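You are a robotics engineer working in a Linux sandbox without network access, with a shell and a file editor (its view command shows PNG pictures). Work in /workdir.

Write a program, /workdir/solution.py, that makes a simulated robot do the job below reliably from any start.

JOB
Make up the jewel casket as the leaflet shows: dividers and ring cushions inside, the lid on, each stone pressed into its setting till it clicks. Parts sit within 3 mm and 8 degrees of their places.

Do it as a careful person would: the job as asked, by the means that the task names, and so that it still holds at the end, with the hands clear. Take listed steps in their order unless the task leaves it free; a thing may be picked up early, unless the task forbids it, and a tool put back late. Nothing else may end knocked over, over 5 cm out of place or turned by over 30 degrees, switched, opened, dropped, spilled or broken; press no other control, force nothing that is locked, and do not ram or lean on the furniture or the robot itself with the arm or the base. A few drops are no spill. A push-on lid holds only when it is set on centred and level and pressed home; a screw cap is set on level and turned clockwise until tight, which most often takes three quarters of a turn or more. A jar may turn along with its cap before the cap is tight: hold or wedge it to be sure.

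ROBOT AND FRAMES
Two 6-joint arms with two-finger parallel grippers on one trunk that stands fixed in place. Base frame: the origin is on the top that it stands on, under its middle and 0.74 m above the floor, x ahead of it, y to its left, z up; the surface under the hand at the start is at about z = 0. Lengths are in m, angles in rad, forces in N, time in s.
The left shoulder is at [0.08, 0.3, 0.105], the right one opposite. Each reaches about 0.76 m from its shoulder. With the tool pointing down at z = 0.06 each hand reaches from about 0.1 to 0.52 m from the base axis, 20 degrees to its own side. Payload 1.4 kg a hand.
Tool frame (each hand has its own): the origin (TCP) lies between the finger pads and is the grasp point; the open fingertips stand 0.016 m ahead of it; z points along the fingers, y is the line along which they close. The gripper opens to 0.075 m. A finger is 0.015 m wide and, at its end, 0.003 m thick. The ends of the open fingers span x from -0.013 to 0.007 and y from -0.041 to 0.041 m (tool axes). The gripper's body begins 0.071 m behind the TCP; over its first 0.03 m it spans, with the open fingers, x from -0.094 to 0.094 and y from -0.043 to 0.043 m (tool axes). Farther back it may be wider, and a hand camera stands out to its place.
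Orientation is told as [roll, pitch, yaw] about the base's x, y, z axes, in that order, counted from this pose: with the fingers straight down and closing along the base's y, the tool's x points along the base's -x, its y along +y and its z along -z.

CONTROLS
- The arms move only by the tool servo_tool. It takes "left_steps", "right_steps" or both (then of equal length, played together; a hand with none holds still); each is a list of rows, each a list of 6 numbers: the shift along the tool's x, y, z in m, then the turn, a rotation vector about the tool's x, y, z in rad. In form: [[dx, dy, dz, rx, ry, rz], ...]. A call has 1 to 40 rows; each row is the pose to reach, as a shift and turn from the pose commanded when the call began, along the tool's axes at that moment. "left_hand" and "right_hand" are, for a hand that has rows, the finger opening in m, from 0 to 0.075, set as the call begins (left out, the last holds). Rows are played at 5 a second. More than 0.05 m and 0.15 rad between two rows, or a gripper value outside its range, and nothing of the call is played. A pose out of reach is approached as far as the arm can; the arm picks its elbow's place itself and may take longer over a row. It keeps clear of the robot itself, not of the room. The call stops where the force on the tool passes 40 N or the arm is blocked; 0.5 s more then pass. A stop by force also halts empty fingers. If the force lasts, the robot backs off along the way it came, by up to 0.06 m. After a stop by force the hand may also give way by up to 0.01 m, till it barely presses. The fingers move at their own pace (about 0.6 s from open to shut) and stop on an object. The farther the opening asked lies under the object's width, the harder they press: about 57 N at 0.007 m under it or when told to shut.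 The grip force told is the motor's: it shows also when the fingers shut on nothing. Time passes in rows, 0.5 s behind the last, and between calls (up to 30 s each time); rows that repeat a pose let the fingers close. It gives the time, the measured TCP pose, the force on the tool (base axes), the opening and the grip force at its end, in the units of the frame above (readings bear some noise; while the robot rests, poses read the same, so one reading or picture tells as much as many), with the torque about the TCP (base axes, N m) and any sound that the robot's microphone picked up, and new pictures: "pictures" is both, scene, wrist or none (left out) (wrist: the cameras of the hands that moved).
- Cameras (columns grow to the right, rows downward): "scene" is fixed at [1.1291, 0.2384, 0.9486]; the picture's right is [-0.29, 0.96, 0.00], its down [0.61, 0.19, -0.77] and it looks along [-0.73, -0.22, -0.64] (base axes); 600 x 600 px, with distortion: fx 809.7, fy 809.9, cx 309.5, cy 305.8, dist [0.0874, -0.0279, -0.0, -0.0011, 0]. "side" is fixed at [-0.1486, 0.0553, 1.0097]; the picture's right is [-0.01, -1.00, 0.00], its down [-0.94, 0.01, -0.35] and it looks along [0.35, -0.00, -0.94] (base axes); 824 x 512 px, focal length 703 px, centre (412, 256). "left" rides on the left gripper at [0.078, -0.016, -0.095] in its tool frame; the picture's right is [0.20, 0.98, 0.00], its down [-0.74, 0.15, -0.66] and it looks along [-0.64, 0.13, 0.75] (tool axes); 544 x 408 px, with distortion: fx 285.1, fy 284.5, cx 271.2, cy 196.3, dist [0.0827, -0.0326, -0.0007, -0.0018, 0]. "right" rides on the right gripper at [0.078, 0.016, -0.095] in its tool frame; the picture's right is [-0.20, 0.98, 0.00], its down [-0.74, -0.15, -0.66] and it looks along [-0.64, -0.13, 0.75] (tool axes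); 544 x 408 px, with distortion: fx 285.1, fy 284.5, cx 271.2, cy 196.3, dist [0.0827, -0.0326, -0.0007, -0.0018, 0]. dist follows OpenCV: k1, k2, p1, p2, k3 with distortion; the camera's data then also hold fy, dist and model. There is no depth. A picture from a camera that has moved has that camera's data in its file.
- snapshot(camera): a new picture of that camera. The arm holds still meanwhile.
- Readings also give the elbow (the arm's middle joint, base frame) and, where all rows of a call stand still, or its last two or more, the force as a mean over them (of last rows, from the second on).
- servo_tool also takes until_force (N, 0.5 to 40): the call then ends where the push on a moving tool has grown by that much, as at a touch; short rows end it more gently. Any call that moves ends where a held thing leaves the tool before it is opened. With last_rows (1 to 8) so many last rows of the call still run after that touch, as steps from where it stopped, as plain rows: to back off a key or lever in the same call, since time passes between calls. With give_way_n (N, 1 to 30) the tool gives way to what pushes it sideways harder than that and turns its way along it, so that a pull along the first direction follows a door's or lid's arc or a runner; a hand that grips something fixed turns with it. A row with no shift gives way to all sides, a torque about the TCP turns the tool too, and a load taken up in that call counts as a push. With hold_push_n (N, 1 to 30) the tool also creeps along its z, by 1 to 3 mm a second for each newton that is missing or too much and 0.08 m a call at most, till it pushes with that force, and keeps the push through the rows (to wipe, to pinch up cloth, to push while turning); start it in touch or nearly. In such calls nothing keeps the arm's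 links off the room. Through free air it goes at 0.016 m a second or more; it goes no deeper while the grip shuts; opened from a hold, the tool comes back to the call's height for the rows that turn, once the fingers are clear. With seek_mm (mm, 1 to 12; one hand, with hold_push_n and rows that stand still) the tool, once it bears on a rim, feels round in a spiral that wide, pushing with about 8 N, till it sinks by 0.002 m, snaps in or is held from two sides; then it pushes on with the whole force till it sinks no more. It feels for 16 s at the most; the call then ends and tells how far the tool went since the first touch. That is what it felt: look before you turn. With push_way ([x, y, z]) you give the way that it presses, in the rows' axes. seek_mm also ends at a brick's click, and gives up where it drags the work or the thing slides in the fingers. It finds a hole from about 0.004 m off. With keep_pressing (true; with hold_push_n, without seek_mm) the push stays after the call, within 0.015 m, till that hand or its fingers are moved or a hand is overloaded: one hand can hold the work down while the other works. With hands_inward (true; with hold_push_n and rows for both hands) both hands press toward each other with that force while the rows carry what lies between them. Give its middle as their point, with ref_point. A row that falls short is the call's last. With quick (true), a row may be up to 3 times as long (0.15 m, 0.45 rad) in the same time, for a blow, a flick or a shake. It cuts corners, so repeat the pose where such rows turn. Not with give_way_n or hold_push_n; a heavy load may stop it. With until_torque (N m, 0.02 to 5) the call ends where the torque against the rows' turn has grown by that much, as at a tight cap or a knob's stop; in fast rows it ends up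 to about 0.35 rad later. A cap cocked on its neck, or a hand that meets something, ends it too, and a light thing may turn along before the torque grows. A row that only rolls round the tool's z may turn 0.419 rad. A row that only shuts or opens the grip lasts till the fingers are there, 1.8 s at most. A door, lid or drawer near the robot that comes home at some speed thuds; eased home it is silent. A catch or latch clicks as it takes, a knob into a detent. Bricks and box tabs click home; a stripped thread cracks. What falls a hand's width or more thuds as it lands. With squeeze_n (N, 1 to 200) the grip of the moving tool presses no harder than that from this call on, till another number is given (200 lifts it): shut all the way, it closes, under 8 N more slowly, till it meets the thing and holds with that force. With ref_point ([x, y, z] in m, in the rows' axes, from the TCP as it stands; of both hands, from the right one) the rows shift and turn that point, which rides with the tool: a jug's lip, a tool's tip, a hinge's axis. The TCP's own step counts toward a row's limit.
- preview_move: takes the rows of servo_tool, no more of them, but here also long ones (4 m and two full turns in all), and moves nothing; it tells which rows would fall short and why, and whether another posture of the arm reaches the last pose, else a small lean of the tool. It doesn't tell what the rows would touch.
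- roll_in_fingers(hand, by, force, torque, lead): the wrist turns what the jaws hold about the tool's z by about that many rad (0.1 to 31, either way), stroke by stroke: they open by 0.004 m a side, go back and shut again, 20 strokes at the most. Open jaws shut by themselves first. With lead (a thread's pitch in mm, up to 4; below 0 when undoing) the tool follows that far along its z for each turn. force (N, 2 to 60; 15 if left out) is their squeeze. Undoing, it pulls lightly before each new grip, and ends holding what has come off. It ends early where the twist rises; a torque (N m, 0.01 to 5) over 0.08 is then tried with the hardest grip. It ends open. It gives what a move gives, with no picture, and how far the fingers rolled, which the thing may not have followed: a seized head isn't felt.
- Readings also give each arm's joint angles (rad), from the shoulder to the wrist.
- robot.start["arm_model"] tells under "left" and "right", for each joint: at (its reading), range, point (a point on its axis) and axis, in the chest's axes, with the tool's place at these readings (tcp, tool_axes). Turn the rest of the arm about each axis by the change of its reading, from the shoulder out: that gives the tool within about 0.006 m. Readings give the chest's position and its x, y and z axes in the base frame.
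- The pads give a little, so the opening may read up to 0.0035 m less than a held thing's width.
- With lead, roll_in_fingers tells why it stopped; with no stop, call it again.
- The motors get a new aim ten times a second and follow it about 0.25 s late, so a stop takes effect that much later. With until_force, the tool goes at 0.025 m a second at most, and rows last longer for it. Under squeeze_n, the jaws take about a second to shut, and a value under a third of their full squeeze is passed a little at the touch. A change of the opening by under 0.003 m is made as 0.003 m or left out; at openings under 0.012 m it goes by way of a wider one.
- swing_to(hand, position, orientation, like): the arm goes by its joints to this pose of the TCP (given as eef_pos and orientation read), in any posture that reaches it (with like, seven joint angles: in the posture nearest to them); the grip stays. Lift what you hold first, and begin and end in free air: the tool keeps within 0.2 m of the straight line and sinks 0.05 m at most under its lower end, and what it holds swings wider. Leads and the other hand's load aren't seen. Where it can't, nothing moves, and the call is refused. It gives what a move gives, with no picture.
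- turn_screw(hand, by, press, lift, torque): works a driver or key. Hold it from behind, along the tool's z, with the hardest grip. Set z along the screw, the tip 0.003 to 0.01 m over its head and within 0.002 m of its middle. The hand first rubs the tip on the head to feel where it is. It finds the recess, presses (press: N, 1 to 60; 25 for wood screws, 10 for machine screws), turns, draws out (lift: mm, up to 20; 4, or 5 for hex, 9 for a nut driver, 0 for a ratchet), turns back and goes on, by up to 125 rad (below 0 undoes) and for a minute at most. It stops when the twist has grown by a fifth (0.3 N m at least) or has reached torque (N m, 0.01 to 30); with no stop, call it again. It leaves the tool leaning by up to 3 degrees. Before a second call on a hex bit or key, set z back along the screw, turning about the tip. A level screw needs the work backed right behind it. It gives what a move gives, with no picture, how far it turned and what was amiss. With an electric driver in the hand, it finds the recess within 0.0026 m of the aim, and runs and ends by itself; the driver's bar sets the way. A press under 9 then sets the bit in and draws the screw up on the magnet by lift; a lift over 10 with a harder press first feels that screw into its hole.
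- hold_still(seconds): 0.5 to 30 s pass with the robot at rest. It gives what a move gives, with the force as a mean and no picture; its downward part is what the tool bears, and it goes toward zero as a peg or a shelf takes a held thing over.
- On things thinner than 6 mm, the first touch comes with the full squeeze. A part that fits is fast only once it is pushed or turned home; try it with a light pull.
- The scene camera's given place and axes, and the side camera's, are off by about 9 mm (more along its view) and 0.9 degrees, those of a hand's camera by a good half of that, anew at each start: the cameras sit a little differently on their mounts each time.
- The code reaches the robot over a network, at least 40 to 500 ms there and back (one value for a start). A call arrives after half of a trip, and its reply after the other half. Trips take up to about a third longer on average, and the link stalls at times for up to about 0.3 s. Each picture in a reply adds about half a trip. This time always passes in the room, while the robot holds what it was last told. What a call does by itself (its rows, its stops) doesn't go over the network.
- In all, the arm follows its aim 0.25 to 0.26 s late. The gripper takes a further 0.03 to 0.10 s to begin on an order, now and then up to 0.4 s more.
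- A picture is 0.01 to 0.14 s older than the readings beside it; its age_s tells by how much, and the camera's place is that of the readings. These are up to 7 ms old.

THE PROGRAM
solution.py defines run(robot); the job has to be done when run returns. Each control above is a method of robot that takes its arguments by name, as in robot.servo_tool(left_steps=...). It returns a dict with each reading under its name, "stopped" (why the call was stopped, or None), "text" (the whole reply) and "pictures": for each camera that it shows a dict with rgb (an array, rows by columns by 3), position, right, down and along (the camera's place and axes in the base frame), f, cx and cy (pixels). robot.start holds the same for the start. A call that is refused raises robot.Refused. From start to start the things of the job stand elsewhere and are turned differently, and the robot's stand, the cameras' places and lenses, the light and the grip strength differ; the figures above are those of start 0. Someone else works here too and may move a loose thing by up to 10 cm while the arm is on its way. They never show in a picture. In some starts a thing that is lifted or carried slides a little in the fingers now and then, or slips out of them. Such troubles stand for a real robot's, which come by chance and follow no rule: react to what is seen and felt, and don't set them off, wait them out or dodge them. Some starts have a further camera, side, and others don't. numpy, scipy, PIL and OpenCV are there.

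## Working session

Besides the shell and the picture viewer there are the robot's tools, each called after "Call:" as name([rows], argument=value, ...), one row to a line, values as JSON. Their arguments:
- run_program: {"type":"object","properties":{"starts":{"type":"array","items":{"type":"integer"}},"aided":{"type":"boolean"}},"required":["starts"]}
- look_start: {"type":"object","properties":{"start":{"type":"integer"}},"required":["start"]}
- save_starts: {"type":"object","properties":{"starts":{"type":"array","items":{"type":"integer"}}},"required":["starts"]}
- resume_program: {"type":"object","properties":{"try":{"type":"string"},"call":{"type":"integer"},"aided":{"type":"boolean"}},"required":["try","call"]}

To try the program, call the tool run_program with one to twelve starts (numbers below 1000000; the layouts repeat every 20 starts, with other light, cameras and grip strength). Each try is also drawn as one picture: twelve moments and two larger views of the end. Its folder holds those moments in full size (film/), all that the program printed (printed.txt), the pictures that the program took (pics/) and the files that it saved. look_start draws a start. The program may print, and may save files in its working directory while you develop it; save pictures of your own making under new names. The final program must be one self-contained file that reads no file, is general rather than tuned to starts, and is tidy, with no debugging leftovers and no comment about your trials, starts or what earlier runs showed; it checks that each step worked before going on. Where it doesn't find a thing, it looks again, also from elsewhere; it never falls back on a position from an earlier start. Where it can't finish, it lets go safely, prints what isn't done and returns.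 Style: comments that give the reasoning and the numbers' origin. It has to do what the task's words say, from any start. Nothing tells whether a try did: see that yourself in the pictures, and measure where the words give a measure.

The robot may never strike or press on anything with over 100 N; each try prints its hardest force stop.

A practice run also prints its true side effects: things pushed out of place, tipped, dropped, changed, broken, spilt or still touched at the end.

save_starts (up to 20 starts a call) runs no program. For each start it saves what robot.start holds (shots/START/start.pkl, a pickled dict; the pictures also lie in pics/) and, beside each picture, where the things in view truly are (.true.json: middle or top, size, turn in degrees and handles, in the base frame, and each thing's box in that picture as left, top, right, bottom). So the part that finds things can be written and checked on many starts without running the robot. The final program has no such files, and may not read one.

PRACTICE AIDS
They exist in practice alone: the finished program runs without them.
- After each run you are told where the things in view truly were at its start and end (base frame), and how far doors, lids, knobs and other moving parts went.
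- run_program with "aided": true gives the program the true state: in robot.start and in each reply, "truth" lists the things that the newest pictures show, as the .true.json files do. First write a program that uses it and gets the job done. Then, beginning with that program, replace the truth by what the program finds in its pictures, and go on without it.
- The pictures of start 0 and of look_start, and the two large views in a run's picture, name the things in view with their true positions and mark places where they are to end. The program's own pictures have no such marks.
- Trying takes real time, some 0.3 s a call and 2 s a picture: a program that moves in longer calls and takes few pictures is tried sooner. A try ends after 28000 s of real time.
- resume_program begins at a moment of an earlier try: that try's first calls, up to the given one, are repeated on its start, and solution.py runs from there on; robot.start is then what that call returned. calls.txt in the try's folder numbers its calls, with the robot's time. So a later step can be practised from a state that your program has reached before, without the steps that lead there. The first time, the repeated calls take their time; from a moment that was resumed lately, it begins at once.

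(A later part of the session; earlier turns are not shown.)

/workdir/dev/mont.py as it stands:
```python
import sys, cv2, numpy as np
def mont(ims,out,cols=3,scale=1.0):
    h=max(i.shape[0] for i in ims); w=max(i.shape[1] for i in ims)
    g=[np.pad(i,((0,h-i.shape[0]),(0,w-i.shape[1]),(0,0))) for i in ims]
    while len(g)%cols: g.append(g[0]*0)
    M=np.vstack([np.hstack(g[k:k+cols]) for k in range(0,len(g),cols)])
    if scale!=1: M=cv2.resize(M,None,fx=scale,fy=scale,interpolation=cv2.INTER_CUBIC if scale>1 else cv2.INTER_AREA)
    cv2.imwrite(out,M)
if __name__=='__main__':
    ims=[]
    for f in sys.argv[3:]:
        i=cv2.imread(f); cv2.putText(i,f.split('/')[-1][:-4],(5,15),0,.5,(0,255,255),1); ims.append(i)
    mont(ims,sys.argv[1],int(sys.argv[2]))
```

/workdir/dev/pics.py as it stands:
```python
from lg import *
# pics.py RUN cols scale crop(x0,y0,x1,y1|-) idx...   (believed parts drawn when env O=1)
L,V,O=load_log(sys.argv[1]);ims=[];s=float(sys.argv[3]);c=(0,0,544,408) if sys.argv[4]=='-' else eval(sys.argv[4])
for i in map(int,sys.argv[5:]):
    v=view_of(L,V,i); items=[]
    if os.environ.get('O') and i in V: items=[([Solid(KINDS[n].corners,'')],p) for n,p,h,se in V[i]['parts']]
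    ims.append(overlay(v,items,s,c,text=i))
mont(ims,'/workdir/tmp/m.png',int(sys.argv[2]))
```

```bash
cd /workdir; cat src/70_planner.py; cat dev/x12.py; cat dev/build.sh
```

```text
# ---------------------------------------------------------------- choosing grips and places

MOST_LEAN = 43 * DEG  # beyond it, the gripper's body reaches as low as the fingertips
SPARES = np.array([16, 7.5, 4.2]) * MM  # how much wider than a part the fingers open, by the room
RELEASE = 6 * MM  # how much wider they open to let go
HANDOVER_SPARE = 21 * MM  # the two arms' calibrations may differ by some millimetres
HANDOVER_WAY = 50 * MM  # how far the hands come and go along their fingers

Pick = collections.namedtuple('Pick', 'score arm tool width gap direct lean')
Put = collections.namedtuple('Put', 'tool seat turn')


def lean_in(hold):
    """The angle between the fingers and the upright of the part that they hold."""
    return np.arccos(np.clip(-hold[..., 2, 2], -1, 1))


def is_over(arm, tools, gap):
    """Whether a hand is near enough for its calibration to hold all the way down to a grip."""
    return ((length(raised(tools, HOVER)[..., :3, 3] - arm.tool[:3, 3]) < 12 * MM)
            & (angle_between(arm.tool, tools) < 25 * DEG) & (abs(arm.gap - gap) < 2.5 * MM))


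def release_height(kind, hold):
    """How high over its seat a part is let go. The fingers find no room beside a cushion, so
    they stay 2 mm over the dividers, and it falls the rest of the way."""
    tips = apply(inverse(hold), [(7 * MM, 0, FINGERTIP), (-5 * MM, 0, FINGERTIP)])[..., 2].min(-1)
    return (LONG_DIVIDER.size[2] + 2 * MM - tips) * (kind is CUSHION)


class Planner:
    """Chooses the arm, the grip and the place. A part that one grip cannot bring home, because it
    lies on its side or out of one arm's reach, is set down on the mat on its way."""

    def __init__(self, bench):
        self.bench = bench

    @staticmethod
    def rate(arm, tools, gap, lead, obstacles):
        """Rates tool poses up to 1, by the room that the joints and the hand have left, and as
        -inf where they have too little, there or a lead higher up. Below 0 are the last resorts:
        a pose may seem to lack room toward the robot, which is only estimated, and a finger that
        grazes something by a millimetre mostly slides past it."""
        scores = np.full(len(tools), -np.inf)
        index = np.flatnonzero(tools[:, 2, 2] < -np.cos(MOST_LEAN))
        if len(index):
            margins, room = np.minimum(*(arm.reach(raised(tools[index], up), gap)[1:]
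                                         for up in (0, lead)))
            usable = (margins > LIMIT_MARGIN) & (room > -8 * MM)
            index, margins, room = index[usable], margins[usable], room[usable]
        if len(index):
            hand = arm.hand(gap)
            tips = apply(tools[index], (0, 0, FINGERTIP))[:, 2].min()
            # Heights are known best, so the fingertips may come closer to what lies below them.
            below = clearance(tools[index], hand, [o for o in obstacles if o.top < tips], 2 * MM)
            beside = clearance(tools[index], hand, [o for o in obstacles if o.top >= tips], 8 * MM)
            quality = np.min([margins / 0.15, np.minimum(below / (2 * MM) + 0.2, 1),
                              np.interp(beside / MM, (-1, 0.8, 8), (-5, 0.1, 1), -np.inf),
                              np.interp(room / MM, (-8, 8, 28), (-1, 0.45, 1))], 0)
            scores[index] = np.where(below > 0.8 * MM, quality, -np.inf)
        return scores

    def _rate_puts(self, arm, part, holds, widths):
        """Tool poses and their scores for each hold, free seat and turn of the part."""
        kind, bench = part.kind, self.bench
        seats = bench.free_seats(kind)
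        goals = np.array([bench.seat_pose(kind, seat) for seat in seats])[:, None] @ kind.turns
        holds = holds[:, None, None]
        tools = raised(goals @ inverse(holds), release_height(kind, holds))
        scores = self.rate(arm, tools.reshape(-1, 4, 4), max(widths) + RELEASE, kind.lead,
                           bench.obstacles(part)).reshape(tools.shape[:3])
        scores[scores < -1] = -np.inf
        # The lid's pinch is weak against twisting, and the others' against a push from aside.
        scores[lean_in(holds[:, 0, 0]) > 25 * DEG] = -np.inf
        # Stretched out, the arm moves in jerks of some millimetres.
        scores -= 4 * np.maximum(length((tools[..., :3, 3] - arm.foot)[..., :2]) - 0.38, 0)
        return tools, scores, seats

    def put(self, arm, part):
        """The best way to a seat with the part held as it is, or None."""
        if abs(part.hold[1, 2]) > np.sin(6 * DEG):
            return None
        tools, scores, seats = self._rate_puts(arm, part, part.hold[None], [arm.gap + MM])
        seat, turn = np.unravel_index(scores.argmax(), scores.shape[1:])
        if not np.isfinite(scores.max()):
            return None
        return Put(tools[0, seat, turn], seats[seat], part.kind.turns[turn])

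    def prospects(self, part):
        """For each arm and grip, the score of the best way to a seat."""
        grips = part.kind.grips
        fine = [k for k, way in enumerate(grips) if not way.rough and lean_in(way.pose) < 25 * DEG]
        holds = inverse(np.array([grips[k].pose for k in fine]))
        prospects = {arm: np.full(len(grips), -np.inf) for arm in self.bench.arms}
        for arm in self.bench.arms:
            scores = self._rate_puts(arm, part, holds, [grips[k].width for k in fine])[1]
            prospects[arm][fine] = scores.max((1, 2))
        return prospects

    def pick(self, part, prospects, place=None, shunned=()):
        """The best way to take a part where it lies or would lie, or None. Ways like the shunned
        picks, which have failed, come last."""
        kind, obstacles = part.kind, self.bench.obstacles(part)
        place = part.place if place is None else place
        poses, widths, _, faults = (np.array(column) for column in zip(*kind.grips))
        picks = []
        for arm, spare, width in itertools.product(self.bench.arms, SPARES, set(widths)):
            if length(place[:3, 3] - arm.foot) > 0.62:
                continue
            own = np.tile(np.flatnonzero(widths == width), len(kind.turns))
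            tools = place @ np.repeat(kind.turns, (widths == width).sum(), 0) @ poses[own]
            scores = self.rate(arm, tools, width + spare, 12 * MM, obstacles)
            direct = np.isfinite(prospects[arm][own])
            scores = np.where(direct, np.minimum(scores, prospects[arm][own]) + 3, scores)
            if kind in DIVIDERS and np.isfinite(prospects[self.bench.partner(arm)]).any():
                scores += ~direct  # it can be passed on to an arm that reaches the seat
            scores -= faults[own] + 0.3 * (spare < SPARES).sum()
            scores -= 0.12 * np.minimum(angle_between(arm.tool, tools), 1)  # saves turning about
            scores += 0.3 * is_over(arm, tools, width + spare)  # and going to and fro
            for failed in shunned:
                scores -= 2 * (failed.arm is arm) * (angle_between(failed.tool, tools) < 20 * DEG)
            leans = lean_in(poses[own])
            picks += [Pick(scores[k], arm, tools[k], width, width + spare, direct[k], leans[k])
                      for k in np.argsort(-scores)[:25] if np.isfinite(scores[k])]
        return self._best_allowed(picks)

    @staticmethod
    def _best_allowed(picks):
        """The best pick, once those that the robot would cut short are marked down, or None."""
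        best = None
        for pick in sorted(picks, key=lambda pick: -pick.score)[:60]:
            if best and best.score >= pick.score:
                break
            room = pick.arm.room_at(pick.tool, pick.gap)
            score = pick.score + np.interp(room / MM, (-3, 3), (-8, 0), -np.inf)
            if score > (best.score if best else -np.inf):
                best = pick._replace(score=score)
        return best

    @staticmethod
    def _free_spots(part, arms, things):
        """Places on the mat with room for a part, those that the arms reach easily first. A divider
        needs room to fall over; which way its length then fits is tried later."""
        spots = np.array(list(itertools.product(np.arange(-0.1, 0.101, 0.02),
                                                np.arange(-0.28, 0.281, 0.02), [MAT_TOP + 5 * MM])))
        reach = part.kind.size[2] if part.kind in DIVIDERS else length(part.kind.size[:2])
        room = np.min([thing.distance(spots) for thing in things], 0) - reach
        inside = (MAT_HALF - np.abs(spots[:, :2])).min(1) - reach
        strain = np.max([np.abs(length(spots - arm.foot) - 0.28) for arm in arms], 0)
        order = np.argsort(strain - 2 * np.minimum(room, 0.04))
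        return [spots[k] * (1, 1, 0) for k in order if room[k] > 8 * MM and inside[k] > 0]

    def stop(self, arm, part):
        """The tool pose at which to set the held part down so that its next grip is a better one.

        Let go with up to 32 degrees of tilt, a stone or cushion falls on its foot (it tips over at
        about 45). If the hand cannot lean far enough for that, the part is laid on its side.
        A divider only has to be level along its length.
        """
        kind, prospects = part.kind, self.prospects(part)
        finishers = [other for other in self.bench.arms if np.isfinite(prospects[other]).any()]
        pitches = np.arange(-42, 43, 3) * DEG
        held = np.array([tool_pose((0, 0, 0), 0, pitch) for pitch in pitches]) @ part.hold
        tilts = np.abs(held[:, 2, 0]) if kind in DIVIDERS else tilt_of(held)
        costs = np.where(tilts < (32 if len(kind.rests) > 1 else 6) * DEG, tilts,
                         1 + np.abs(tilts - 90 * DEG) if len(kind.rests) > 1 else np.inf)
        turned = np.array([[tool_pose((0, 0, 0), yaw, pitch) for pitch in pitches]
                           for yaw in np.arange(0, 360, 20) * DEG]).reshape(-1, 4, 4)
        costs, held = np.tile(costs, len(turned) // len(pitches)), turned @ part.hold
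        shifts = -apply(held, kind.middle)
        shifts[:, 2] = MAT_TOP - apply(held, kind.corners)[..., 2].min(1)
        helper = arm if arm in finishers or not finishers else finishers[0]
        options, obstacles = [], self.bench.obstacles(part)
        things = [thing for thing in obstacles if thing.top > MAT_TOP + MM]
        spine = kind.middle + np.outer(np.linspace(-1, 1, 9), (kind.size[0], 0, 0))
        for spot in self._free_spots(part, [arm, helper], things)[:40:2]:
            tools = pose(spot + shifts) @ turned
            scores = self.rate(arm, tools, arm.gap + RELEASE + MM, 8 * MM, obstacles) / 6 - costs
            if kind in DIVIDERS:
                scores[clearance(tools @ part.hold, spine, things) < kind.size[2]] = -np.inf
            for k in np.argsort(-scores)[:12:3]:
                if not np.isfinite(scores[k]):
                    break
                lying = tools[k] @ part.hold
                upright = costs[k] < 1
                rest = flat(*spot[:2], MAT_TOP, yaw_of(lying)) if upright else lying
                pick = self.pick(part, prospects, rest)
                if pick:
                    good = pick.direct if upright else pick.lean < 66 * DEG
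                    ease = min(pick.score - 3 * pick.direct, 0.5)
                    options.append((scores[k] + good + 0.2 * ease, tools[k]))
                    if good and upright and pick.score > 3.3 and scores[k] + costs.min() > -0.25:
                        return tools[k]
            if len(options) >= 24:
                break
        return max(options, key=lambda option: option[0])[1] if options else None

    def _second_grips(self, giver, part):
        """The firm grips that a hand leaves room for on the divider in it, and their merits. Those
        that lead to the seat count most; after a rough one, the first hand can take it back."""
        kind, taker = part.kind, self.bench.partner(giver)
        own = apply(inverse(part.hold), giver.hand(giver.gap + 2 * RELEASE))
        ways = zip(kind.grips, self.prospects(part)[taker])
        for (way, prospect), turn in itertools.product(ways, kind.turns):
            if np.isfinite(prospect) or (way.rough and way.fault < SHALLOW):
                way = way._replace(pose=turn @ way.pose)
                room = cdist(own, apply(way.pose, taker.hand(way.width + HANDOVER_SPARE))).min()
                if room > 10 * MM:
                    yield way, max(prospect + 4, 0) - way.fault + min(room / 0.02, 1.2)

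    def meeting(self, giver, part):
        """Where a divider is passed on: the pose of the hand that has it, and the other hand's
        grip. Each hand slants toward the other's side, well over the bench."""
        taker, obstacles = self.bench.partner(giver), self.bench.obstacles()
        across = unit(taker.foot - giver.foot)

        def ease(arm, tools, side):
            scores = np.full(len(tools), -np.inf)
            index = np.flatnonzero((tools[:, :3, 2] @ across * side > 0.3) & (tools[:, 2, 2] < 0))
            if len(index):
                margins, room = np.minimum(*(arm.reach(tools[index] @ pose(-UP * back))[1:]
                                             for back in (0, HANDOVER_WAY)))
                room = np.minimum(room, clearance(tools[index], arm.hand(), obstacles, 0.02))
                scores[index] = np.where((margins > 0.06) & (room > 0.015),
                                         np.minimum(margins / 0.2, 1), -np.inf)
            return scores

        middle, heading = (taker.foot + giver.foot) / 2, np.arctan2(across[1], across[0])
        tools = np.array([pose(middle + (ahead, 0, 0.15), UP * (heading + azimuth * DEG))
                          @ pose(turn=(0, -slant * DEG, 0)) @ tool_pose((0, 0, 0), roll * DEG)
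                          for ahead in (0.16, 0.22) for azimuth in (-25, 0, 25)
                          for slant in (35, 45, 55, 70, 85) for roll in range(0, 360, 20)])
        scores = ease(giver, tools, 1)
        hanging = apply(tools @ part.hold, part.kind.corners)[..., 2].min(1) < 0.09
        usable = np.flatnonzero(np.isfinite(scores) & ~hanging)
        best = 0, None, None
        for way, merit in sorted(self._second_grips(giver, part), key=lambda entry: -entry[1]):
            if len(usable) and merit + 4 > best[0]:
                totals = scores[usable] + ease(taker, tools[usable] @ part.hold @ way.pose, -1)
                if totals.max() + merit + 2 > best[0]:
                    best = totals.max() + merit + 2, tools[usable[totals.argmax()]], way
        if best[1] is None:
            raise Trouble('the hands find no place to meet')
        note('  meet', None, None, usable=len(usable), score=round(best[0] - 2, 2), width=best[2].width * 1e3, rough=best[2].rough)  #D
        return best[1:]

    def way_out(self, arm, part):
        """The shift of 15 mm that gains a part the most room, and then the easiest reach."""
        shifts = np.c_[oval(15 * MM, 15 * MM, 24), np.zeros(24)]
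        room = np.min([thing.distance(part.middle + shifts) for thing in self.bench.obstacles(part)
                       if thing.top > part.middle[2]], 0)
        strain = np.abs(length(part.middle + shifts - arm.foot) - 0.28)
        return shifts[np.argmax(np.minimum(room, 0.035) - strain / 5)]

    def touch(self, arm, part, gap):
        """The tool pose that sets the fingertips on the middle of a part's top. On a divider they
        stand beside the crossing, and crosswise, since they would slide off its edge."""
        top = np.r_[part.middle[:2], part.corners[:, 2].max()]
        along = part.place[:3, 0] * (part.kind in DIVIDERS)
        tools = np.array([tool_pose(top + along * side * MM, yaw * DEG, pitch * DEG)
                          for side in (-11, 11) for yaw in range(0, 360, 15)
                          for pitch in range(-24, 25, 6)])
        tools = pose(tools[:, :3, 3] - apply(tools, (MM, 0, FINGERTIP))) @ tools
        tools = raised(tools, top[2] - apply(tools, arm.hand(gap))[..., 2].min(1))
        others = [thing for thing in self.bench.obstacles(part) if thing.top > top[2] + 4 * MM]
        scores = (self.rate(arm, tools, gap, 12 * MM, others) - 3 * lean_in(tools)
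                  + 2 * np.minimum(np.abs(tools[:, :3, 1] @ along), 0.75)
                  - angle_between(arm.tool, tools) / 4 - 5 * length(tools[:, :3, 3] - arm.tool[:3, 3]))
        if not np.isfinite(scores.max()):
            raise Trouble('the fingers cannot get at its top')
        return tools[scores.argmax()]

    def side_view(self, arm, part, eyes, elevation=33 * DEG):
        """A tool pose from which the camera sees a part close, from low down, and from another side
        than the given eyes do. Outlines from two sides tell how the part lies."""
        obstacles, others = self.bench.obstacles(), self.bench.obstacles(part)
        tools = np.array([pose(part.middle, UP * yaw) @ tool_pose((-back, 0, height), 0, pitch)
                          for yaw in np.arange(0, 360, 20) * DEG for back in (0, 0.03)
                          for height in (0.04, 0.06, 0.085)
                          for pitch in np.array([-34, -20, 0, 20]) * DEG])
        scores = self.rate(arm, tools, WIDE_OPEN, 0, obstacles)
        scores[clearance(tools, arm.hand(), obstacles) < 0.012] = -np.inf
        view = arm.blank_view()
        for k in np.flatnonzero(np.isfinite(scores)):
            view.camera = tools[k] @ arm.mount
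            sight = view.eye - part.middle
            apart = min([length(unit(sight) - unit(eye - part.middle)) for eye in eyes] + [0.85])
            scores[k] = (scores[k] / 2 + apart - abs(np.arcsin(unit(sight)[2]) - elevation)
                         - 3 * length(sight) + 2 * part.share_in_sight(view, others))
        if not np.isfinite(scores.max()):
            raise Trouble(f'no camera gets near the {part.kind.name}')
        return tools[scores.argmax()]
# dividers only; each is dropped once somewhere on its way
def experiment(robot):
    global KIT
    KIT=list(DIVIDERS)+[CUSHION,LID]+STONES
    rng=np.random.default_rng(int(abs(robot.start['right_eef_pos'][0])*1e6))
    send=Arm.send; done=set(); S={'n':None}; J=[]
    init=Job.__init__
    def keep(s,r): init(s,r); J.append(s)
    Job.__init__=keep
    def make_up(s):
        s.bench.survey()
        for kind in DIVIDERS:
            while s.bench.free_seats(kind): s._fit_one(kind)
    Job.make_up=make_up
    def faulty(s,rows,gap=None,**o):
        p=s.load
        if p is not None:
            key=(p.kind.name,len(J[0].bench.free_seats(p.kind)))
            if key not in done:
                if S['n'] is None: S['n']=rng.choice([0,1,1,1,2,2,3])
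                S['n']-=1
                if S['n']<0:
                    S['n']=None; done.add(key)
                    rows=np.array(rows)[:rng.integers(1,len(rows)+1)]
                    send(s,rows); s.load=None; send(s,np.zeros((1,6)),.02,squeeze_n=200); s.aim=s.angles; s.load=p
                    print('drop',p.kind.name,np.round(s.tool[:3,3]*1e3))
                    s.unload(); raise Slip('dropped (fitted)')
        return send(s,rows,gap,**o)
    Arm.send=faulty
    _run(robot)
#!/bin/bash
# usage: build.sh [dev tail file]; none -> final
cd /workdir
if [ -z "$1" ]; then cat src/[0-9]*.py | grep -v '  #D$' > solution.py; else cat src/[0-9]*.py dev/trace.py dev/$1.py > solution.py; fi
python3 -m py_compile solution.py && wc -l solution.py
```

```bash
cd /workdir; cat src/40_arm.py; cat dev/full.py; ls runs | tail -20
```

```text
# ---------------------------------------------------------------- moving an arm

WIDE_OPEN = 0.075
TRAVEL_HEIGHT = 0.115  # the fingertips then pass 2 cm over a stone on the knob of the closed lid
HOVER = 30 * MM  # the height over a part or a seat from which the hand takes its aim
FREE_RADIUS = 0.165  # from the arm's first axis; nearer, a rolling hand may meet the shoulder
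LIMIT_MARGIN = 0.025  # rad kept from a joint's end, so that small corrections remain possible
STIFFNESS = np.array([80, 80, 80, 10, 10, 10.0])  # N m per rad, from each joint's give under load
STEP = 2.5 * MM  # a little more than the joints' friction swallows
MOST_LAG = np.r_[3 * MM, 3 * MM, 2.5 * MM, np.full(3, 1.2 * DEG)]  # about 1.5 N and 0.2 N m
RUBBING_LAG = MOST_LAG * (3, 3, 1, 1, 1, 1)


class Trouble(Exception):
    """A step did not work out; the text says what was seen or felt."""


class Slip(Trouble):
    """The held part has left the fingers."""


def between(start, end, share):
    """The pose at this share of the straight way from one pose to another."""
    return start @ from_twist(np.multiply.outer(share, to_twist(inverse(start) @ end)))


class Arm:
    """One arm with its hand and camera. Its poses are the true ones, in the bench frame."""

    def __init__(self, robot, side):
        self.robot, self.side = robot, side
        self.chain = Chain(robot.start['arm_model'][side], np.array(robot.start['chest position']))
        self.calibration = Calibration(self.chain)
        self.reply = robot.start
        self.angles = self._read_angles()
        self.aim = self.angles  # where the arm would be if nothing held it back
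        self.thrust = np.zeros(6)  # the part of the aim that is meant as a push
        self.heard = ''
        self.fell_short = False
        self.load = None  # the part in the fingers
        self.load_gap = 0.0  # the opening at which they closed on it
        picture = robot.start['pictures'][side]
        axes = np.column_stack([picture[key] for key in ('right', 'down', 'along')])
        camera = pose(picture['position'], Rotation.from_matrix(axes).as_rotvec())
        self.mount = inverse(self.chain.forward(self.angles)[0]) @ camera
        self.stated_lens = self.mount[:3, 3]
        self.mount_doubt = spread(np.array([6, 5, 9]) * MM, 0.35 * DEG)
        self.mount_views = []
        self.gain = np.ones(3)
        self.placed = False  # whether it knows where the bench is
        view = View(picture, self.gain)
        self._calibrate_mount(view)
        # The fingers serve as a grey card until the mat is found.
        view.camera = self.mount
        fingers = view.without([solid.corners for solid in finger_solids(self.gap)[:4]], 0).blocked
        self.gain = FINGER_COLOUR / np.median(view.rgb[cv2.erode(fingers, np.ones((5, 5))) > 0], axis=0)

    def _read_angles(self):
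        """The joint angles behind the read pose, which has more digits than they have."""
        roll, pitch, yaw = self.reply[self.side + '_orientation']
        rough = np.array(self.reply[self.side + '_joint angles'])[JOINTS]
        read = tool_pose(self.reply[self.side + '_eef_pos'], yaw, pitch, roll)
        exact, found = self.chain.solve(read, rough)
        return exact if found else rough

    @property
    def tool(self):
        return self.calibration.tool(self.angles)

    @property
    def gap(self):
        return self.reply[self.side + '_finger_gap']

    @property
    def clicked(self):
        """Whether a stone has snapped into its setting, and has not popped out again since."""
        return self.heard.rfind('snap') > self.heard.rfind('pop')

    @property
    def foot(self):
        """Where the arm's first axis stands."""
        return apply(self.calibration.ends()[0], self.chain.points[0]) * (1, 1, 0)

    def hand(self, gap=WIDE_OPEN):
        return np.vstack([hand_points(gap), HAND_CAMERA + self.mount[:3, 3]])

    # ------------------------------------------------------------ postures

    def reach(self, tools, gap=WIDE_OPEN):
        """Readings for some poses, the least that a joint can still turn there, and the room
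        between the hand and either arm."""
        angles, margins = self.calibration.angles_for(tools)
        room = self.chain.apart(angles)
        near = (margins > 0) & (length((tools[:, :3, 3] - self.foot)[:, :2]) < 0.24)
        own = self.chain.room(angles[near], hand_points(gap), self.stated_lens)
        room[near] = np.minimum(room[near], own)
        return angles, margins, room

    def room_at(self, tool, gap):
        """How much nearer to its own base than a pose the robot would let the hand go, up to
        4 mm. Where the estimate leaves a doubt, the robot is asked. Its preview takes the present
        sag and opening of the hand, so it only tells from near by and with about that gap."""
        outs = np.array([60, 50, 40, 30, 20, 12, 8, 4, 0, -4]) * MM
        if (length(tool[:3, 3] - self.tool[:3, 3]) > 0.12 or abs(self.gap - gap) > 0.013
                or self.reach(tool[None], gap)[2][0] > 0.016):
            return -outs[-1]
        outward = unit((tool[:3, 3] - self.foot) * (1, 1, 0))
        approach = pose(np.outer(outs, outward) + np.outer(np.maximum(1.7 * outs - 0.03, 0), UP)) @ tool
        stations = [self.posture(self._station(place)) for place in (self.tool, tool)]
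        places = self.chain.forward(np.vstack([self.angles, np.linspace(*stations, 4),
                                               self.calibration.angles_for(approach)[0]]))[0]
        rows = to_twist(inverse(places[0]) @ places[1:])
        text = self.robot.preview_move(**{self.side + '_steps': rows.tolist()})['text']
        short = re.search(r'\(row (\d+):.*?short by ([\d.]+) m', text)
        note('      preview', None, None, az=round((yaw_of(tool @ pose(turn=(0, np.pi, 0))) / DEG) % 360), rp=np.round(Rotation.from_matrix(tool[:3, :3] @ TOOL_DOWN).as_euler('xyz', degrees=True)), short=short and short.groups())  #D
        if short is None:
            return -outs[-1]
        return (self.gap - gap) / 2 - outs[max(int(short[1]) - 5, 0)] - float(short[2])

    def posture(self, target, margin=LIMIT_MARGIN):
        """Readings for a pose, or for the nearest with the same TCP. The wrist's pitch ends at
        88 degrees, so high or far away the fingers have to point outward."""
        axis = unit(np.cross(target[:3, 3] - self.foot, UP))
        leans = np.arange(0, 70, 2)[:, None] * DEG
        leaning = pose(target[:3, 3], axis * leans) @ pose(-target[:3, 3]) @ target
        angles, margins = self.calibration.angles_for(leaning)
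        low, high = self.calibration.limits()
        angles[:, 5] = np.clip(angles[:, 5], low[5] + 0.03, high[5] - 0.03)
        usable = (margins != -1) & (self.calibration.margin(angles) > margin)
        if not usable.any():
            raise Trouble(f'the {self.side} arm cannot reach that far')
        return angles[usable.argmax()]

    def aim_at(self, point, distance, roll=0.0):
        """Readings that point the fingers at a point from this far, as upright as possible, or
        None. The camera's clearest view is of what lies that way."""
        outward = point - self.foot
        leans = np.arange(0, 55, 5)[:, None] * DEG
        tools = (pose(point, unit(np.cross(outward, UP)) * leans)
                 @ tool_pose(UP * distance, np.arctan2(outward[1], outward[0]) + roll))
        angles, margins, room = self.reach(tools)
        usable = (margins > LIMIT_MARGIN) & (room > 0) & (tools[:, 2, 3] > TRAVEL_HEIGHT - 5 * MM)
        return angles[usable.argmax()] if usable.any() else None

    def _joint_steps(self, start, end, stride):
        """Even steps between two postures, short enough for servo_tool's 0.05 m and 0.15 rad."""
        probes = self.chain.forward(np.linspace(start, end, 9))[0]
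        moves = to_twist(inverse(probes[:-1]) @ probes[1:])
        count = 8 * max(length(moves[:, :3]).max() / stride, length(moves[:, 3:]).max() / 0.13)
        return list(np.linspace(start, end, int(count) + 2)[1:])

    def _route(self, stations):
        """Readings that lead by the joints through some postures without sagging on the way."""
        path = [self.angles]
        for station in stations:
            for step in self._joint_steps(path[-1], station, 0.1):
                place = self.calibration.tool(step)
                sagging = TRAVEL_HEIGHT - 5 * MM - place[2, 3]
                lifted = self.posture(raised(place, sagging)) if sagging > 0 else step
                path += self._joint_steps(path[-1], lifted, 0.035)
        return path[1:]

    # ------------------------------------------------------------ calls to the robot

    def _take_in(self, reply):
        self.reply, before = reply, self.angles
        self.angles = self._read_angles()
        self.calibration.travel(self.angles - before)
        self.heard += str(reply.get('heard') or '')
        emptied = 'left the tool' in str(reply['stopped'])  # may come a call after the gap shows it
        self.fell_short = emptied or any('out of reach' in key for key in reply)
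        if reply['stopped'] or self.fell_short:  # the command then ends where the arm does
            self.aim, self.thrust = self.angles, np.zeros(6)
        if self.load is not None and (emptied or self.gap < self.load_gap / 2):
            self.unload()
            raise Slip('it slipped out of the fingers')
        if reply['stopped'] and not emptied:
            raise Trouble(f'the {self.side} arm was {reply["stopped"]}')

    def unload(self):
        """Notes that the fingers no longer hold their part, and gives it."""
        part, self.load = self.load, None
        part.place, part.hold = self.tool @ part.hold, None
        part.seen_from, part.perched = np.inf, False
        return part

    def rest(self):
        self._take_in(self.robot.hold_still(seconds=0.5))

    def send(self, rows, gap=None, **options):
        """One call of servo_tool."""
        options[self.side + '_steps'] = np.asarray(rows, float).tolist()
        if gap is not None:
            options[self.side + '_hand'] = float(np.clip(gap, 0, WIDE_OPEN))
        self._take_in(self.robot.servo_tool(**options))

    def set_gap(self, gap, **options):
        """Moves the fingers and waits for them at rest, since the arm trembles during rows."""
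        self.send(np.zeros((1, 6)), gap, **options)
        for _ in range(5):
            before = self.gap
            self.rest()
            note('      gap', None, None, want=round(gap * 1e3, 1), before=round(before * 1e3, 1), now=round(self.gap * 1e3, 1))  #D
            if abs(self.gap - before) < 0.3 * MM:
                break

    def _follow(self, path, **options):
        """Plays a list of joint readings. Rows count from the last command."""
        for first in range(0, len(path), 20):
            steps = np.array(path[first:first + 20])
            origin = inverse(self.chain.forward(self.aim)[0])
            self.aim = steps[-1]
            self.send(to_twist(origin @ self.chain.forward(steps)[0]), **options)
            if self.fell_short:
                note('  short', None, None, text=self.reply['text'].split('arm can: ')[-1][:130])  #D
                break

    def _fly(self, path, **options):
        """In free air the rows are counted from the read pose, which cancels the sag so far."""
        self.aim, self.thrust = self.angles + self.thrust, np.zeros(6)
        self._follow(path, **options)

    # ------------------------------------------------------------ through free air

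    def move(self, target, stride=0.015, **options):
        """Goes straight to a pose, with the fingers leaning where the reach requires it."""
        start, path = self.tool, [self.angles]
        count = int(length(target[:3, 3] - start[:3, 3]) / stride) + 1
        for place in between(start, target, np.arange(1, count) / count):
            with contextlib.suppress(Trouble):  # the joints' own way bridges such a stretch
                path += self._joint_steps(path[-1], self.posture(place, 0.003), 1.3 * stride)
        path += self._joint_steps(path[-1], self.posture(target, 0.003), 1.3 * stride)
        self._fly(path[1:], **options)

    def _station(self, place):
        """The nearest pose at which the hand can swing and roll freely."""
        outward = (place[:3, 3] - self.foot) * (1, 1, 0)
        return pose(unit(outward) * max(FREE_RADIUS - length(outward), 0)
                    + UP * max(TRAVEL_HEIGHT - place[2, 3], 0)) @ place

    def rise(self):
        station = self._station(self.tool)
        shift = station[:3, 3] - self.tool[:3, 3]
        if length(shift[:2]) > 4 * MM and self.tool[2, 3] < 0.045:  # still among the parts
            self.move(raised(self.tool, 20 * MM))
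        if length(shift) > 4 * MM:
            self.move(station, stride=0.02)
            if self.fell_short:  # the shoulder overhangs the hand
                self.move(pose(shift * (0.4, 0.4, 0)) @ self.tool)
                self.move(station, stride=0.02)

    def swing(self, angles, obstacles, **options):
        """Goes to a posture above all that lies on the bench. The joints' own way is an arc; if
        that comes near something tall, the hand goes by a point nearer to the shoulder."""
        self.rise()
        hand = self.hand()
        halfway = self.calibration.tool((self.angles + angles) / 2)
        inward = unit((self.foot - halfway[:3, 3]) * (1, 1, 0))
        routes = []
        for detour in (0, 0.04, 0.08, -0.05):
            via = self._station(pose(inward * detour + UP * 0.02) @ halfway)
            with contextlib.suppress(Trouble):
                path = self._route([self.posture(via), angles] if detour else [angles])
                room = clearance(self.calibration.tool(np.array(path)), hand, obstacles)
                routes.append((room.min(), path))
                if room.min() > min(0.015, room[0], room[-1]) - MM:
                    break
        if not routes:
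            raise Trouble(f'the {self.side} arm finds no way there')
        self._fly(max(routes, key=lambda route: route[0])[1], **options)

    def travel(self, target, obstacles, **options):
        """Goes to a pose from above."""
        self.swing(self.posture(self._station(target)), obstacles, **options)
        self.move(target, stride=0.02)

    # ------------------------------------------------------------ in and near touch

    def creep(self, target, force=0.0, most_lag=MOST_LAG):
        """A small, exact move that is safe in touch, with a downward push in N.

        Friction leaves the arm short of its aim, so that lag is added to the next aim; but only
        up to a limit, lest the push on whatever blocks the way add up. The push itself comes
        from aiming each joint as far ahead as its stiffness needs for its share of the force.
        """
        slope = self.chain.jacobian(self.angles)[1]
        lag = np.clip(slope @ (self.aim - self.thrust - self.angles), -most_lag, most_lag)
        angles, margin = self.calibration.angles_for(target, self.angles)
        if margin < -0.03:
            raise Trouble(f'the {self.side} arm cannot reach that far')
        self.thrust = -force * slope[2] / STIFFNESS
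        aim = angles + np.linalg.solve(slope, lag) + self.thrust
        self._follow(self._joint_steps(self.aim, aim, 0.012))

    def ease(self):
        """Takes every push back; else the hand would spring as soon as the fingers open."""
        path = self._joint_steps(self.aim, self.angles, 0.012)
        self.thrust = np.zeros(6)
        self._follow(path)

    def lift_off(self):
        self.ease()
        self.move(raised(self.tool, HOVER), stride=0.01)

    def lower(self, target, feel=(), push=1.0):
        """Goes down to a pose in small steps. As no joint reverses on the way, the tool keeps
        within 0.3 mm of the line. Where it comes to bear on something, it adds the push (N), and
        then rubs toward each shift in feel until it sinks again. Gives the height that is left."""
        shifts, aside, stalls = iter(feel), np.zeros(3), 0
        left = lowest = self.tool[2, 3] - target[2, 3]
        for _ in range(150):
            if left < 0.5 * MM or (stalls >= 2 and left < 1.2 * MM):
                break
            if stalls > 1 and stalls % 3 == 1:
                aside = next(shifts, None)
                if aside is None:
                    break
            step = np.clip(0.6 * left, MM, STEP)  # a joint that sticks jumps by two steps later
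            self.creep(pose(aside + UP * max(left - step, 0)) @ target, push * (stalls >= 2),
                       RUBBING_LAG if stalls >= 4 else MOST_LAG)
            left = self.tool[2, 3] - target[2, 3]
            note('      lower', self, target, sunk=round((lowest - left) * 1e3, 1), aside=aside * 1e3)  #D
            stalls = 0 if lowest - left > step / 4 else stalls + 1
            lowest = min(lowest, left)
            if stalls == 0 and aside.any():
                aside = (self.tool[:3, 3] - target[:3, 3]) * (1, 1, 0)
        return left

    # ------------------------------------------------------------ the camera

    def _view(self, picture, tool, gap):
        view = View(picture, self.gain)
        view.camera = tool @ self.mount
        hand = [solid.corners for solid in finger_solids(gap)] + [HAND_FACE]
        return view.without([apply(tool, corners) for corners in hand], 3)

    def picture(self):
        """A view from the hand's camera, posed as the calibration expects."""
        self.rest()
        picture = self.robot.snapshot(camera=self.side)['pictures'][self.side]
        self._calibrate_mount(View(picture, self.gain))
        return self._view(picture, self.tool, self.gap)

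    def blank_view(self):
        """The geometry of a view with open fingers, in the tool frame, for planning."""
        return self._view(self.robot.start['pictures'][self.side], np.eye(4), WIDE_OPEN)

    def _calibrate_mount(self, view):
        """The camera sits up to 2 cm off its stated place; the empty fingers show where. That is
        too far for one search, so the first fit starts from all round. A few more views, at
        other openings, then fix the place to about 0.1 mm."""
        opening = round(self.gap, 2)
        if self.load is not None or self.gap < 0.015 or self.mount_views.count(opening) >= 2:
            return
        view.camera = self.mount

        def fit_from(guess, reaches):
            return Fit([view], finger_solids(self.gap), guess, self.mount_doubt, reaches,
                       hidden_on_fingers)

        guess = np.eye(4)
        if not self.mount_views:
            shifts = np.array(list(itertools.product((-8, 0, 8), (-6, 0, 6), (-13, 0, 13)))) * MM
            guess = max((fit_from(pose(shift), (20, 10, 4)) for shift in shifts),
                        key=lambda fit: fit.quality).place
        fit = fit_from(guess, (5, 3, 2, 2))
        note('    mount', None, None, side=self.side, share=round(fit.share, 2), at=(inverse(fit.place) @ self.mount)[:3, 3] * 1e3)  #D
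        if fit.share > 0.65:
            self.mount, self.mount_doubt = inverse(fit.place) @ self.mount, fit.covariance
            self.mount_views.append(opening)

    def balance_colours(self, view):
        """Scales the colour channels so that the mat always looks the same, whatever the light."""
        colours, valid, points = view.plan(MAT_TOP, (0, 0), MAT_HALF - 0.01, 4 * MM)
        valid &= (np.abs(points[..., :2]) > (0.065, 0.09)).any(-1) & is_mat(colours)
        if valid.sum() > 100:
            change = MAT_COLOUR / np.median(colours[valid], axis=0)
            self.gain = self.gain * change
            view.rgb *= change.astype(np.float32)
experiment=_run
057_start273
057_start287
058_start274
058_start275
058_start276
058_start277
058_start278
058_start291
059_start280
059_start281
059_start282
059_start283
059_start284
059_start285
059_start286
059_start288
059_start289
059_start290
060_start276
060_start277
```

```bash
cd /workdir; cat dev/tr.sh; head -c 9000 runs/060_start277/printed.txt | cut -c1-220; ls runs/060_start277 runs/060_start277/pics | head -60
```

```text
#!/bin/bash
# tr.sh RUN [from to] [level]: level 0 = steps only, 1 = + looks, 2 = everything
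f=/workdir/runs/$1/trace.txt; a=${2:-0}; b=${3:-99999}; l=${4:-0}
awk -v a=$a -v b=$b -v l=$l '{n=$1+0; if(n<a||n>b) next; s=substr($0,6); match(s,/^ */); d=RLENGTH; if(l==0&&d>=4) next; if(l==1&&(d>=6||s~/track|casket lid/)) next; print}' $f | sed 's/  */ /g; s/\[ /[/g; s/ aside=\[0.0 0.0 0.0\]//; s/stopped=None //' | cut -c1-190
63 drop long divider [-1.0 13.0 95.0]
108 drop short divider [ 22.0 135.0 117.0]
203 short divider: it does not go into its slots
261 short divider: it does not go into its slots
327 short divider: it does not go into its slots
383 short divider: it does not go into its slots
454 short divider: it does not go into its slots
557 short divider: it does not go into its slots
620 short divider: it does not go into its slots
680 short divider: it does not go into its slots
748 short divider: it does not go into its slots
808 short divider: it does not go into its slots
900 short divider: it does not go into its slots
956 short divider: it does not go into its slots
1024 short divider: it does not go into its slots
1075 short divider: it does not go into its slots
1132 short divider: it does not go into its slots
1242 short divider: it does not go into its slots
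1294 short divider: it does not go into its slots
1352 short divider: it does not go into its slots
1426 short divider: it does not go into its slots
1497 short divider: it does not go into its slots
1593 short divider: it does not go into its slots
1659 short divider: it does not go into its slots
1724 short divider: it does not go into its slots
1779 short divider: it does not go into its slots
1843 short divider: it does not go into its slots
1943 short divider: it does not go into its slots
1995 short divider: it does not go into its slots
2048 short divider: it does not go into its slots
2100 short divider: it does not go into its slots
2151 short divider: it does not go into its slots
2248 short divider: it does not go into its slots
2300 short divider: it does not go into its slots
2370 short divider: it does not go into its slots
2437 short divider: it does not go into its slots
2489 short divider: it does not go into its slots
2576 short divider: it does not go into its slots
2627 short divider: it does not go into its slots
2678 short divider: it does not go into its slots
2732 short divider: it does not go into its slots
2795 short divider: it does not go into its slots
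2890 short divider: it does not go into its slots
2950 short divider: it does not go into its slots
3021 short divider: it does not go into its slots
3080 short divider: it does not go into its slots
3133 short divider: it does not go into its slots
3232 short divider: it does not go into its slots
3283 short divider: it does not go into its slots
3344 short divider: it does not go into its slots
3418 short divider: it does not go into its slots
3491 short divider: it does not go into its slots
3588 short divider: it does not go into its slots
3655 short divider: it does not go into its slots
3710 short divider: it does not go into its slots
3766 short divider: it does not go into its slots
3831 short divider: it does not go into its slots
3924 short divider: it does not go into its slots
3984 short divider: it does not go into its slots
4039 short divider: it does not go into its slots
4105 short divider: it does not go into its slots
4156 short divider: it does not go into its slots
4176 Stopped, because the short divider could not be fitted. Not fitted: 2 x short divider, 2 x cushion, 1 x lid, 4 x turquoise, 2 x carnelian, 2 x lapis, 1 x amethyst.
calls 4183 pics 265 cpu 244
runs/060_start277:
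calls.txt
film
film.png
log.pkl
pics
printed.txt
solution.py
trace.txt

runs/060_start277/pics:
000_left.json
000_left.png
000_right.json
000_right.png
000_scene.json
000_scene.png
000_side.json
000_side.png
004_right.json
004_right.png
010_left.json
010_left.png
015_right.json
015_right.png
019_right.json
019_right.png
023_right.json
023_right.png
028_left.json
028_left.png
032_left.json
032_left.png
036_left.json
036_left.png
041_right.json
041_right.png
046_right.json
046_right.png
050_right.json
050_right.png
058_left.json
058_left.png
064_left.json
064_left.png
075_left.json
075_left.png
087_left.json
087_left.png
1020_left.json
1020_left.png
1023_left.json
1023_left.png
1047_left.json
1047_left.png
1089_left.json
1089_left.png
1092_left.json
1092_left.png
1108_left.json
```

```bash
cd /workdir; bash dev/tr.sh 060_start277 55 112 1; O=1 python3 dev/pics.py 060_start277 2 1 - 64 75 87
```

```text
 56 closed l d[0.1 -0.0 0.2] r[-0.1 -0.2 -0.5] at[-85 212 35] gap=2.0 width=3.0
 58 in hand n=36 share=0.8 q=0.69
 58 hold est[-85.2 199.9 22.9] y-91 t0 true[-85 200 23] y-90 t0 slid=[-0.6 0.2 -0.2 -0.0 -0.2 -0.0] gap=2.0
 59 put l d[-86.1 200.0 13.6] r[0.4 0.1 -0.3] at[-86 212 52] seat=0
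 63 ** drop long divider [-1.0 13.0 95.0]
 63 ** long divider: dropped (fitted)
 82 touch l d[-0.1 -0.1 -3.3] r[0.1 0.1 0.1] at[-1 10 49] across=0.91 excess=-3.3
 84 ** long divider: fitted
 84 take kind=short divider at=[9.8 135.0 23.1]
 84 pick l d[-22.3 -124.8 12.3] r[-0.1 0.2 -150.1] at[-1 10 77] est[9.8 135.0 23.1] y180 t0 true[10 135 23] y0 t0 score=3.21 lean=0 gap=19.0
 89 pick l d[-12.5 0.9 1.2] r[-35.3 -21.1 -116.3] at[9 136 66] est[9.8 135.2 23.1] y-180 t0 true[10 135 23] y0 t0 score=3.21 lean=0 gap=19.0
 94 mount side=left share=0.81 at=[80.1 -23.8 -95.4]
 94 locate kind=short divider tilt=0.1 n=126 share=0.83 q=0.78
 94 pick l d[-0.4 1.0 -0.2] r[0.0 0.1 0.4] at[22 136 64] est[10.1 135.1 23.0] y-180 t0 true[10 135 23] y0 t0 score=3.63 lean=0 gap=19.0
 103 closed l d[-0.0 -0.0 -0.9] r[-0.1 -0.2 0.0] at[22 135 34] gap=2.2 width=3.0
 105 in hand n=42 share=0.82 q=0.69
 105 hold est[10.3 135.3 23.1] y-180 t0 true[10 135 23] y0 t0 slid=[-0.3 0.2 -0.0 -0.0 -0.6 0.0] gap=2.0
 106 put l d[8.1 114.1 12.0] r[0.0 0.5 -0.3] at[21 136 50] seat=1
 108 ** drop short divider [22.0 135.0 117.0]
 108 ** short divider: dropped (fitted)Traceback (most recent call last):
  File "/workdir/dev/pics.py", line 5, in <module>
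    v=view_of(L,V,i); items=[]
  File "/workdir/dev/lg.py", line 19, in view_of
    (h,p),=L[i][2]['pictures'].items(); p=dict(p,rgb=rgb(p)); d=V.get(i)
    ^^^^^^
ValueError: not enough values to unpack (expected 1, got 0)
```

View /workdir/tmp/m.png

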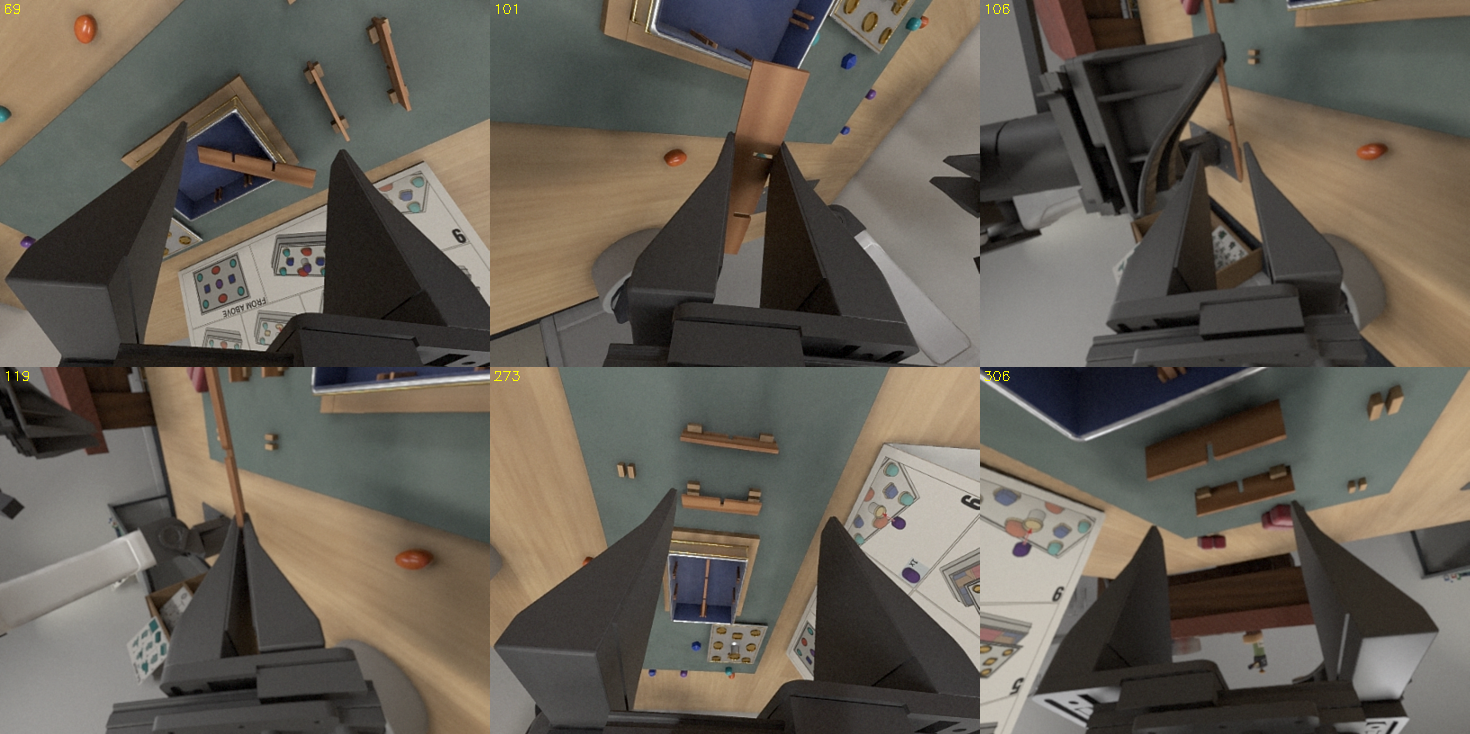

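```bash
cd /workdir; cat dev/fp.py; python3 dev/fp.py 060_start277 3 1 - 64 75 87; sed -n 58,90p runs/060_start277/calls.txt | cut -c1-150
```

```text
# fp.py RUN cols scale x0,y0,x1,y1|- call...  : pictures of a FINAL build's run, by number of the snapshot call
import sys,glob,cv2
sys.path.insert(0,'/workdir/dev')
from mont import mont
run=sys.argv[1]; s=float(sys.argv[3]); c=(0,0,544,408) if sys.argv[4]=='-' else eval(sys.argv[4])
calls=[int(l.split()[0]) for l in open(f'/workdir/runs/{run}/calls.txt') if 'snapshot' in l]
files=sorted((f for f in glob.glob(f'/workdir/runs/{run}/pics/*.png') if '/000_' not in f),key=lambda f:int(f.split('/')[-1].split('_')[0]))
ims=[]
for n in map(int,sys.argv[5:]):
    im=cv2.imread(files[calls.index(n)])[c[1]:c[3],c[0]:c[2]]; im=cv2.resize(im,None,fx=s,fy=s,interpolation=cv2.INTER_CUBIC)
    cv2.putText(im,str(n),(5,15),0,.5,(0,255,255),1); ims.append(im)
print(len(calls),len(files)); mont(ims,'/workdir/tmp/m.png',int(sys.argv[2]))
58 109.2 s snapshot
59 111.0 s servo_tool
60 112.6 s servo_tool
61 115.1 s servo_tool
62 116.1 s servo_tool
63 117.2 s servo_tool
64 118.2 s servo_tool
65 119.5 s servo_tool
66 122.8 s servo_tool
67 124.0 s hold_still
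68 124.2 s snapshot
69 125.9 s servo_tool
70 126.8 s servo_tool
71 127.7 s servo_tool
72 128.7 s servo_tool
73 129.5 s servo_tool
74 130.4 s servo_tool
75 131.3 s servo_tool
76 132.2 s servo_tool
77 133.1 s servo_tool
78 134.0 s servo_tool
79 134.9 s servo_tool
80 135.8 s servo_tool
81 136.7 s servo_tool
82 137.6 s servo_tool
83 138.9 s servo_tool
84 140.2 s servo_tool
85 142.1 s servo_tool
86 144.2 s servo_tool
87 145.5 s servo_tool
88 146.7 s hold_still
89 146.9 s snapshot
90 148.8 s servo_toolTraceback (most recent call last):
  File "/workdir/dev/fp.py", line 10, in <module>
    im=cv2.imread(files[calls.index(n)])[c[1]:c[3],c[0]:c[2]]; im=cv2.resize(im,None,fx=s,fy=s,interpolation=cv2.INTER_CUBIC)
                        ~~~~~~~~~~~^^^
ValueError: 64 is not in list
```

View /workdir/tmp/m.png

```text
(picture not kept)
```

```bash
cd /workdir; python3 dev/fp.py 060_start277 2 1.2 - 68 89; bash dev/tr.sh 060_start277 62 84 2 | head -40
```

```text
261 261
 63 ** drop long divider [-1.0 13.0 95.0]
 63 ** long divider: dropped (fitted)
 68 track l d[0.4 -0.4 -0.5] r[0.2 0.0 -0.2] at[-1 11 81] n=398 share=0.87
 68 casket lid=False n=269 share=0.84 at=[-0.2 0.0 0.1 -0.0 0.1 0.1]
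 70 lower l d[0.5 -0.9 12.9] r[-0.4 -0.3 -0.2] F[1.0 -1.2 -0.3] sunk=1.1
 71 lower l d[-0.1 -0.7 11.0] r[-0.2 0.2 -0.1] F[-1.4 2.2 -1.4] sunk=1.9
 72 lower l d[0.2 -0.8 9.5] r[-0.1 0.0 -0.1] F[-0.3 0.8 0.7] sunk=1.5
 73 lower l d[-0.9 0.9 6.1] r[0.1 0.2 -0.1] F[0.6 0.0 0.2] sunk=3.3
 74 lower l d[-0.2 0.3 3.4] r[-0.1 -0.2 -0.0] F[0.6 -0.9 0.5] sunk=2.7
 75 lower l d[0.2 0.2 2.7] r[-0.0 -0.2 0.2] F[-2.1 3.3 -0.2] sunk=0.8
 76 lower l d[0.3 -0.1 2.6] r[-0.1 -0.1 0.2] F[0.3 1.0 1.1] sunk=0.1
 77 lower l d[0.3 -0.0 2.5] r[0.2 0.0 -0.1] F[-0.1 0.7 0.1] sunk=0.0
 78 lower l d[-0.0 0.1 1.7] r[0.0 -0.0 -0.0] F[-0.1 -1.3 4.7] sunk=0.8
 79 lower l d[0.1 0.2 2.0] r[0.1 -0.1 -0.1] F[-1.3 1.5 1.0] sunk=-0.3
 80 lower l d[0.3 0.2 2.1] r[0.1 -0.1 -0.1] F[-0.8 1.1 0.5] sunk=-0.4
 81 lower l d[-0.2 -0.2 1.7] r[0.1 0.1 0.1] F[0.4 -1.0 3.5] sunk=0.0
 82 lower l d[-0.1 -0.1 1.7] r[0.1 0.1 0.1] F[-0.3 -0.1 3.0] sunk=-0.0
 82 touch l d[-0.1 -0.1 -3.3] r[0.1 0.1 0.1] at[-1 10 49] across=0.91 excess=-3.3
 84 ** long divider: fitted
 84 take kind=short divider at=[9.8 135.0 23.1]
 84 pick l d[-22.3 -124.8 12.3] r[-0.1 0.2 -150.1] at[-1 10 77] est[9.8 135.0 23.1] y180 t0 true[10 135 23] y0 t0 score=3.21 lean=0 gap=19.0
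```

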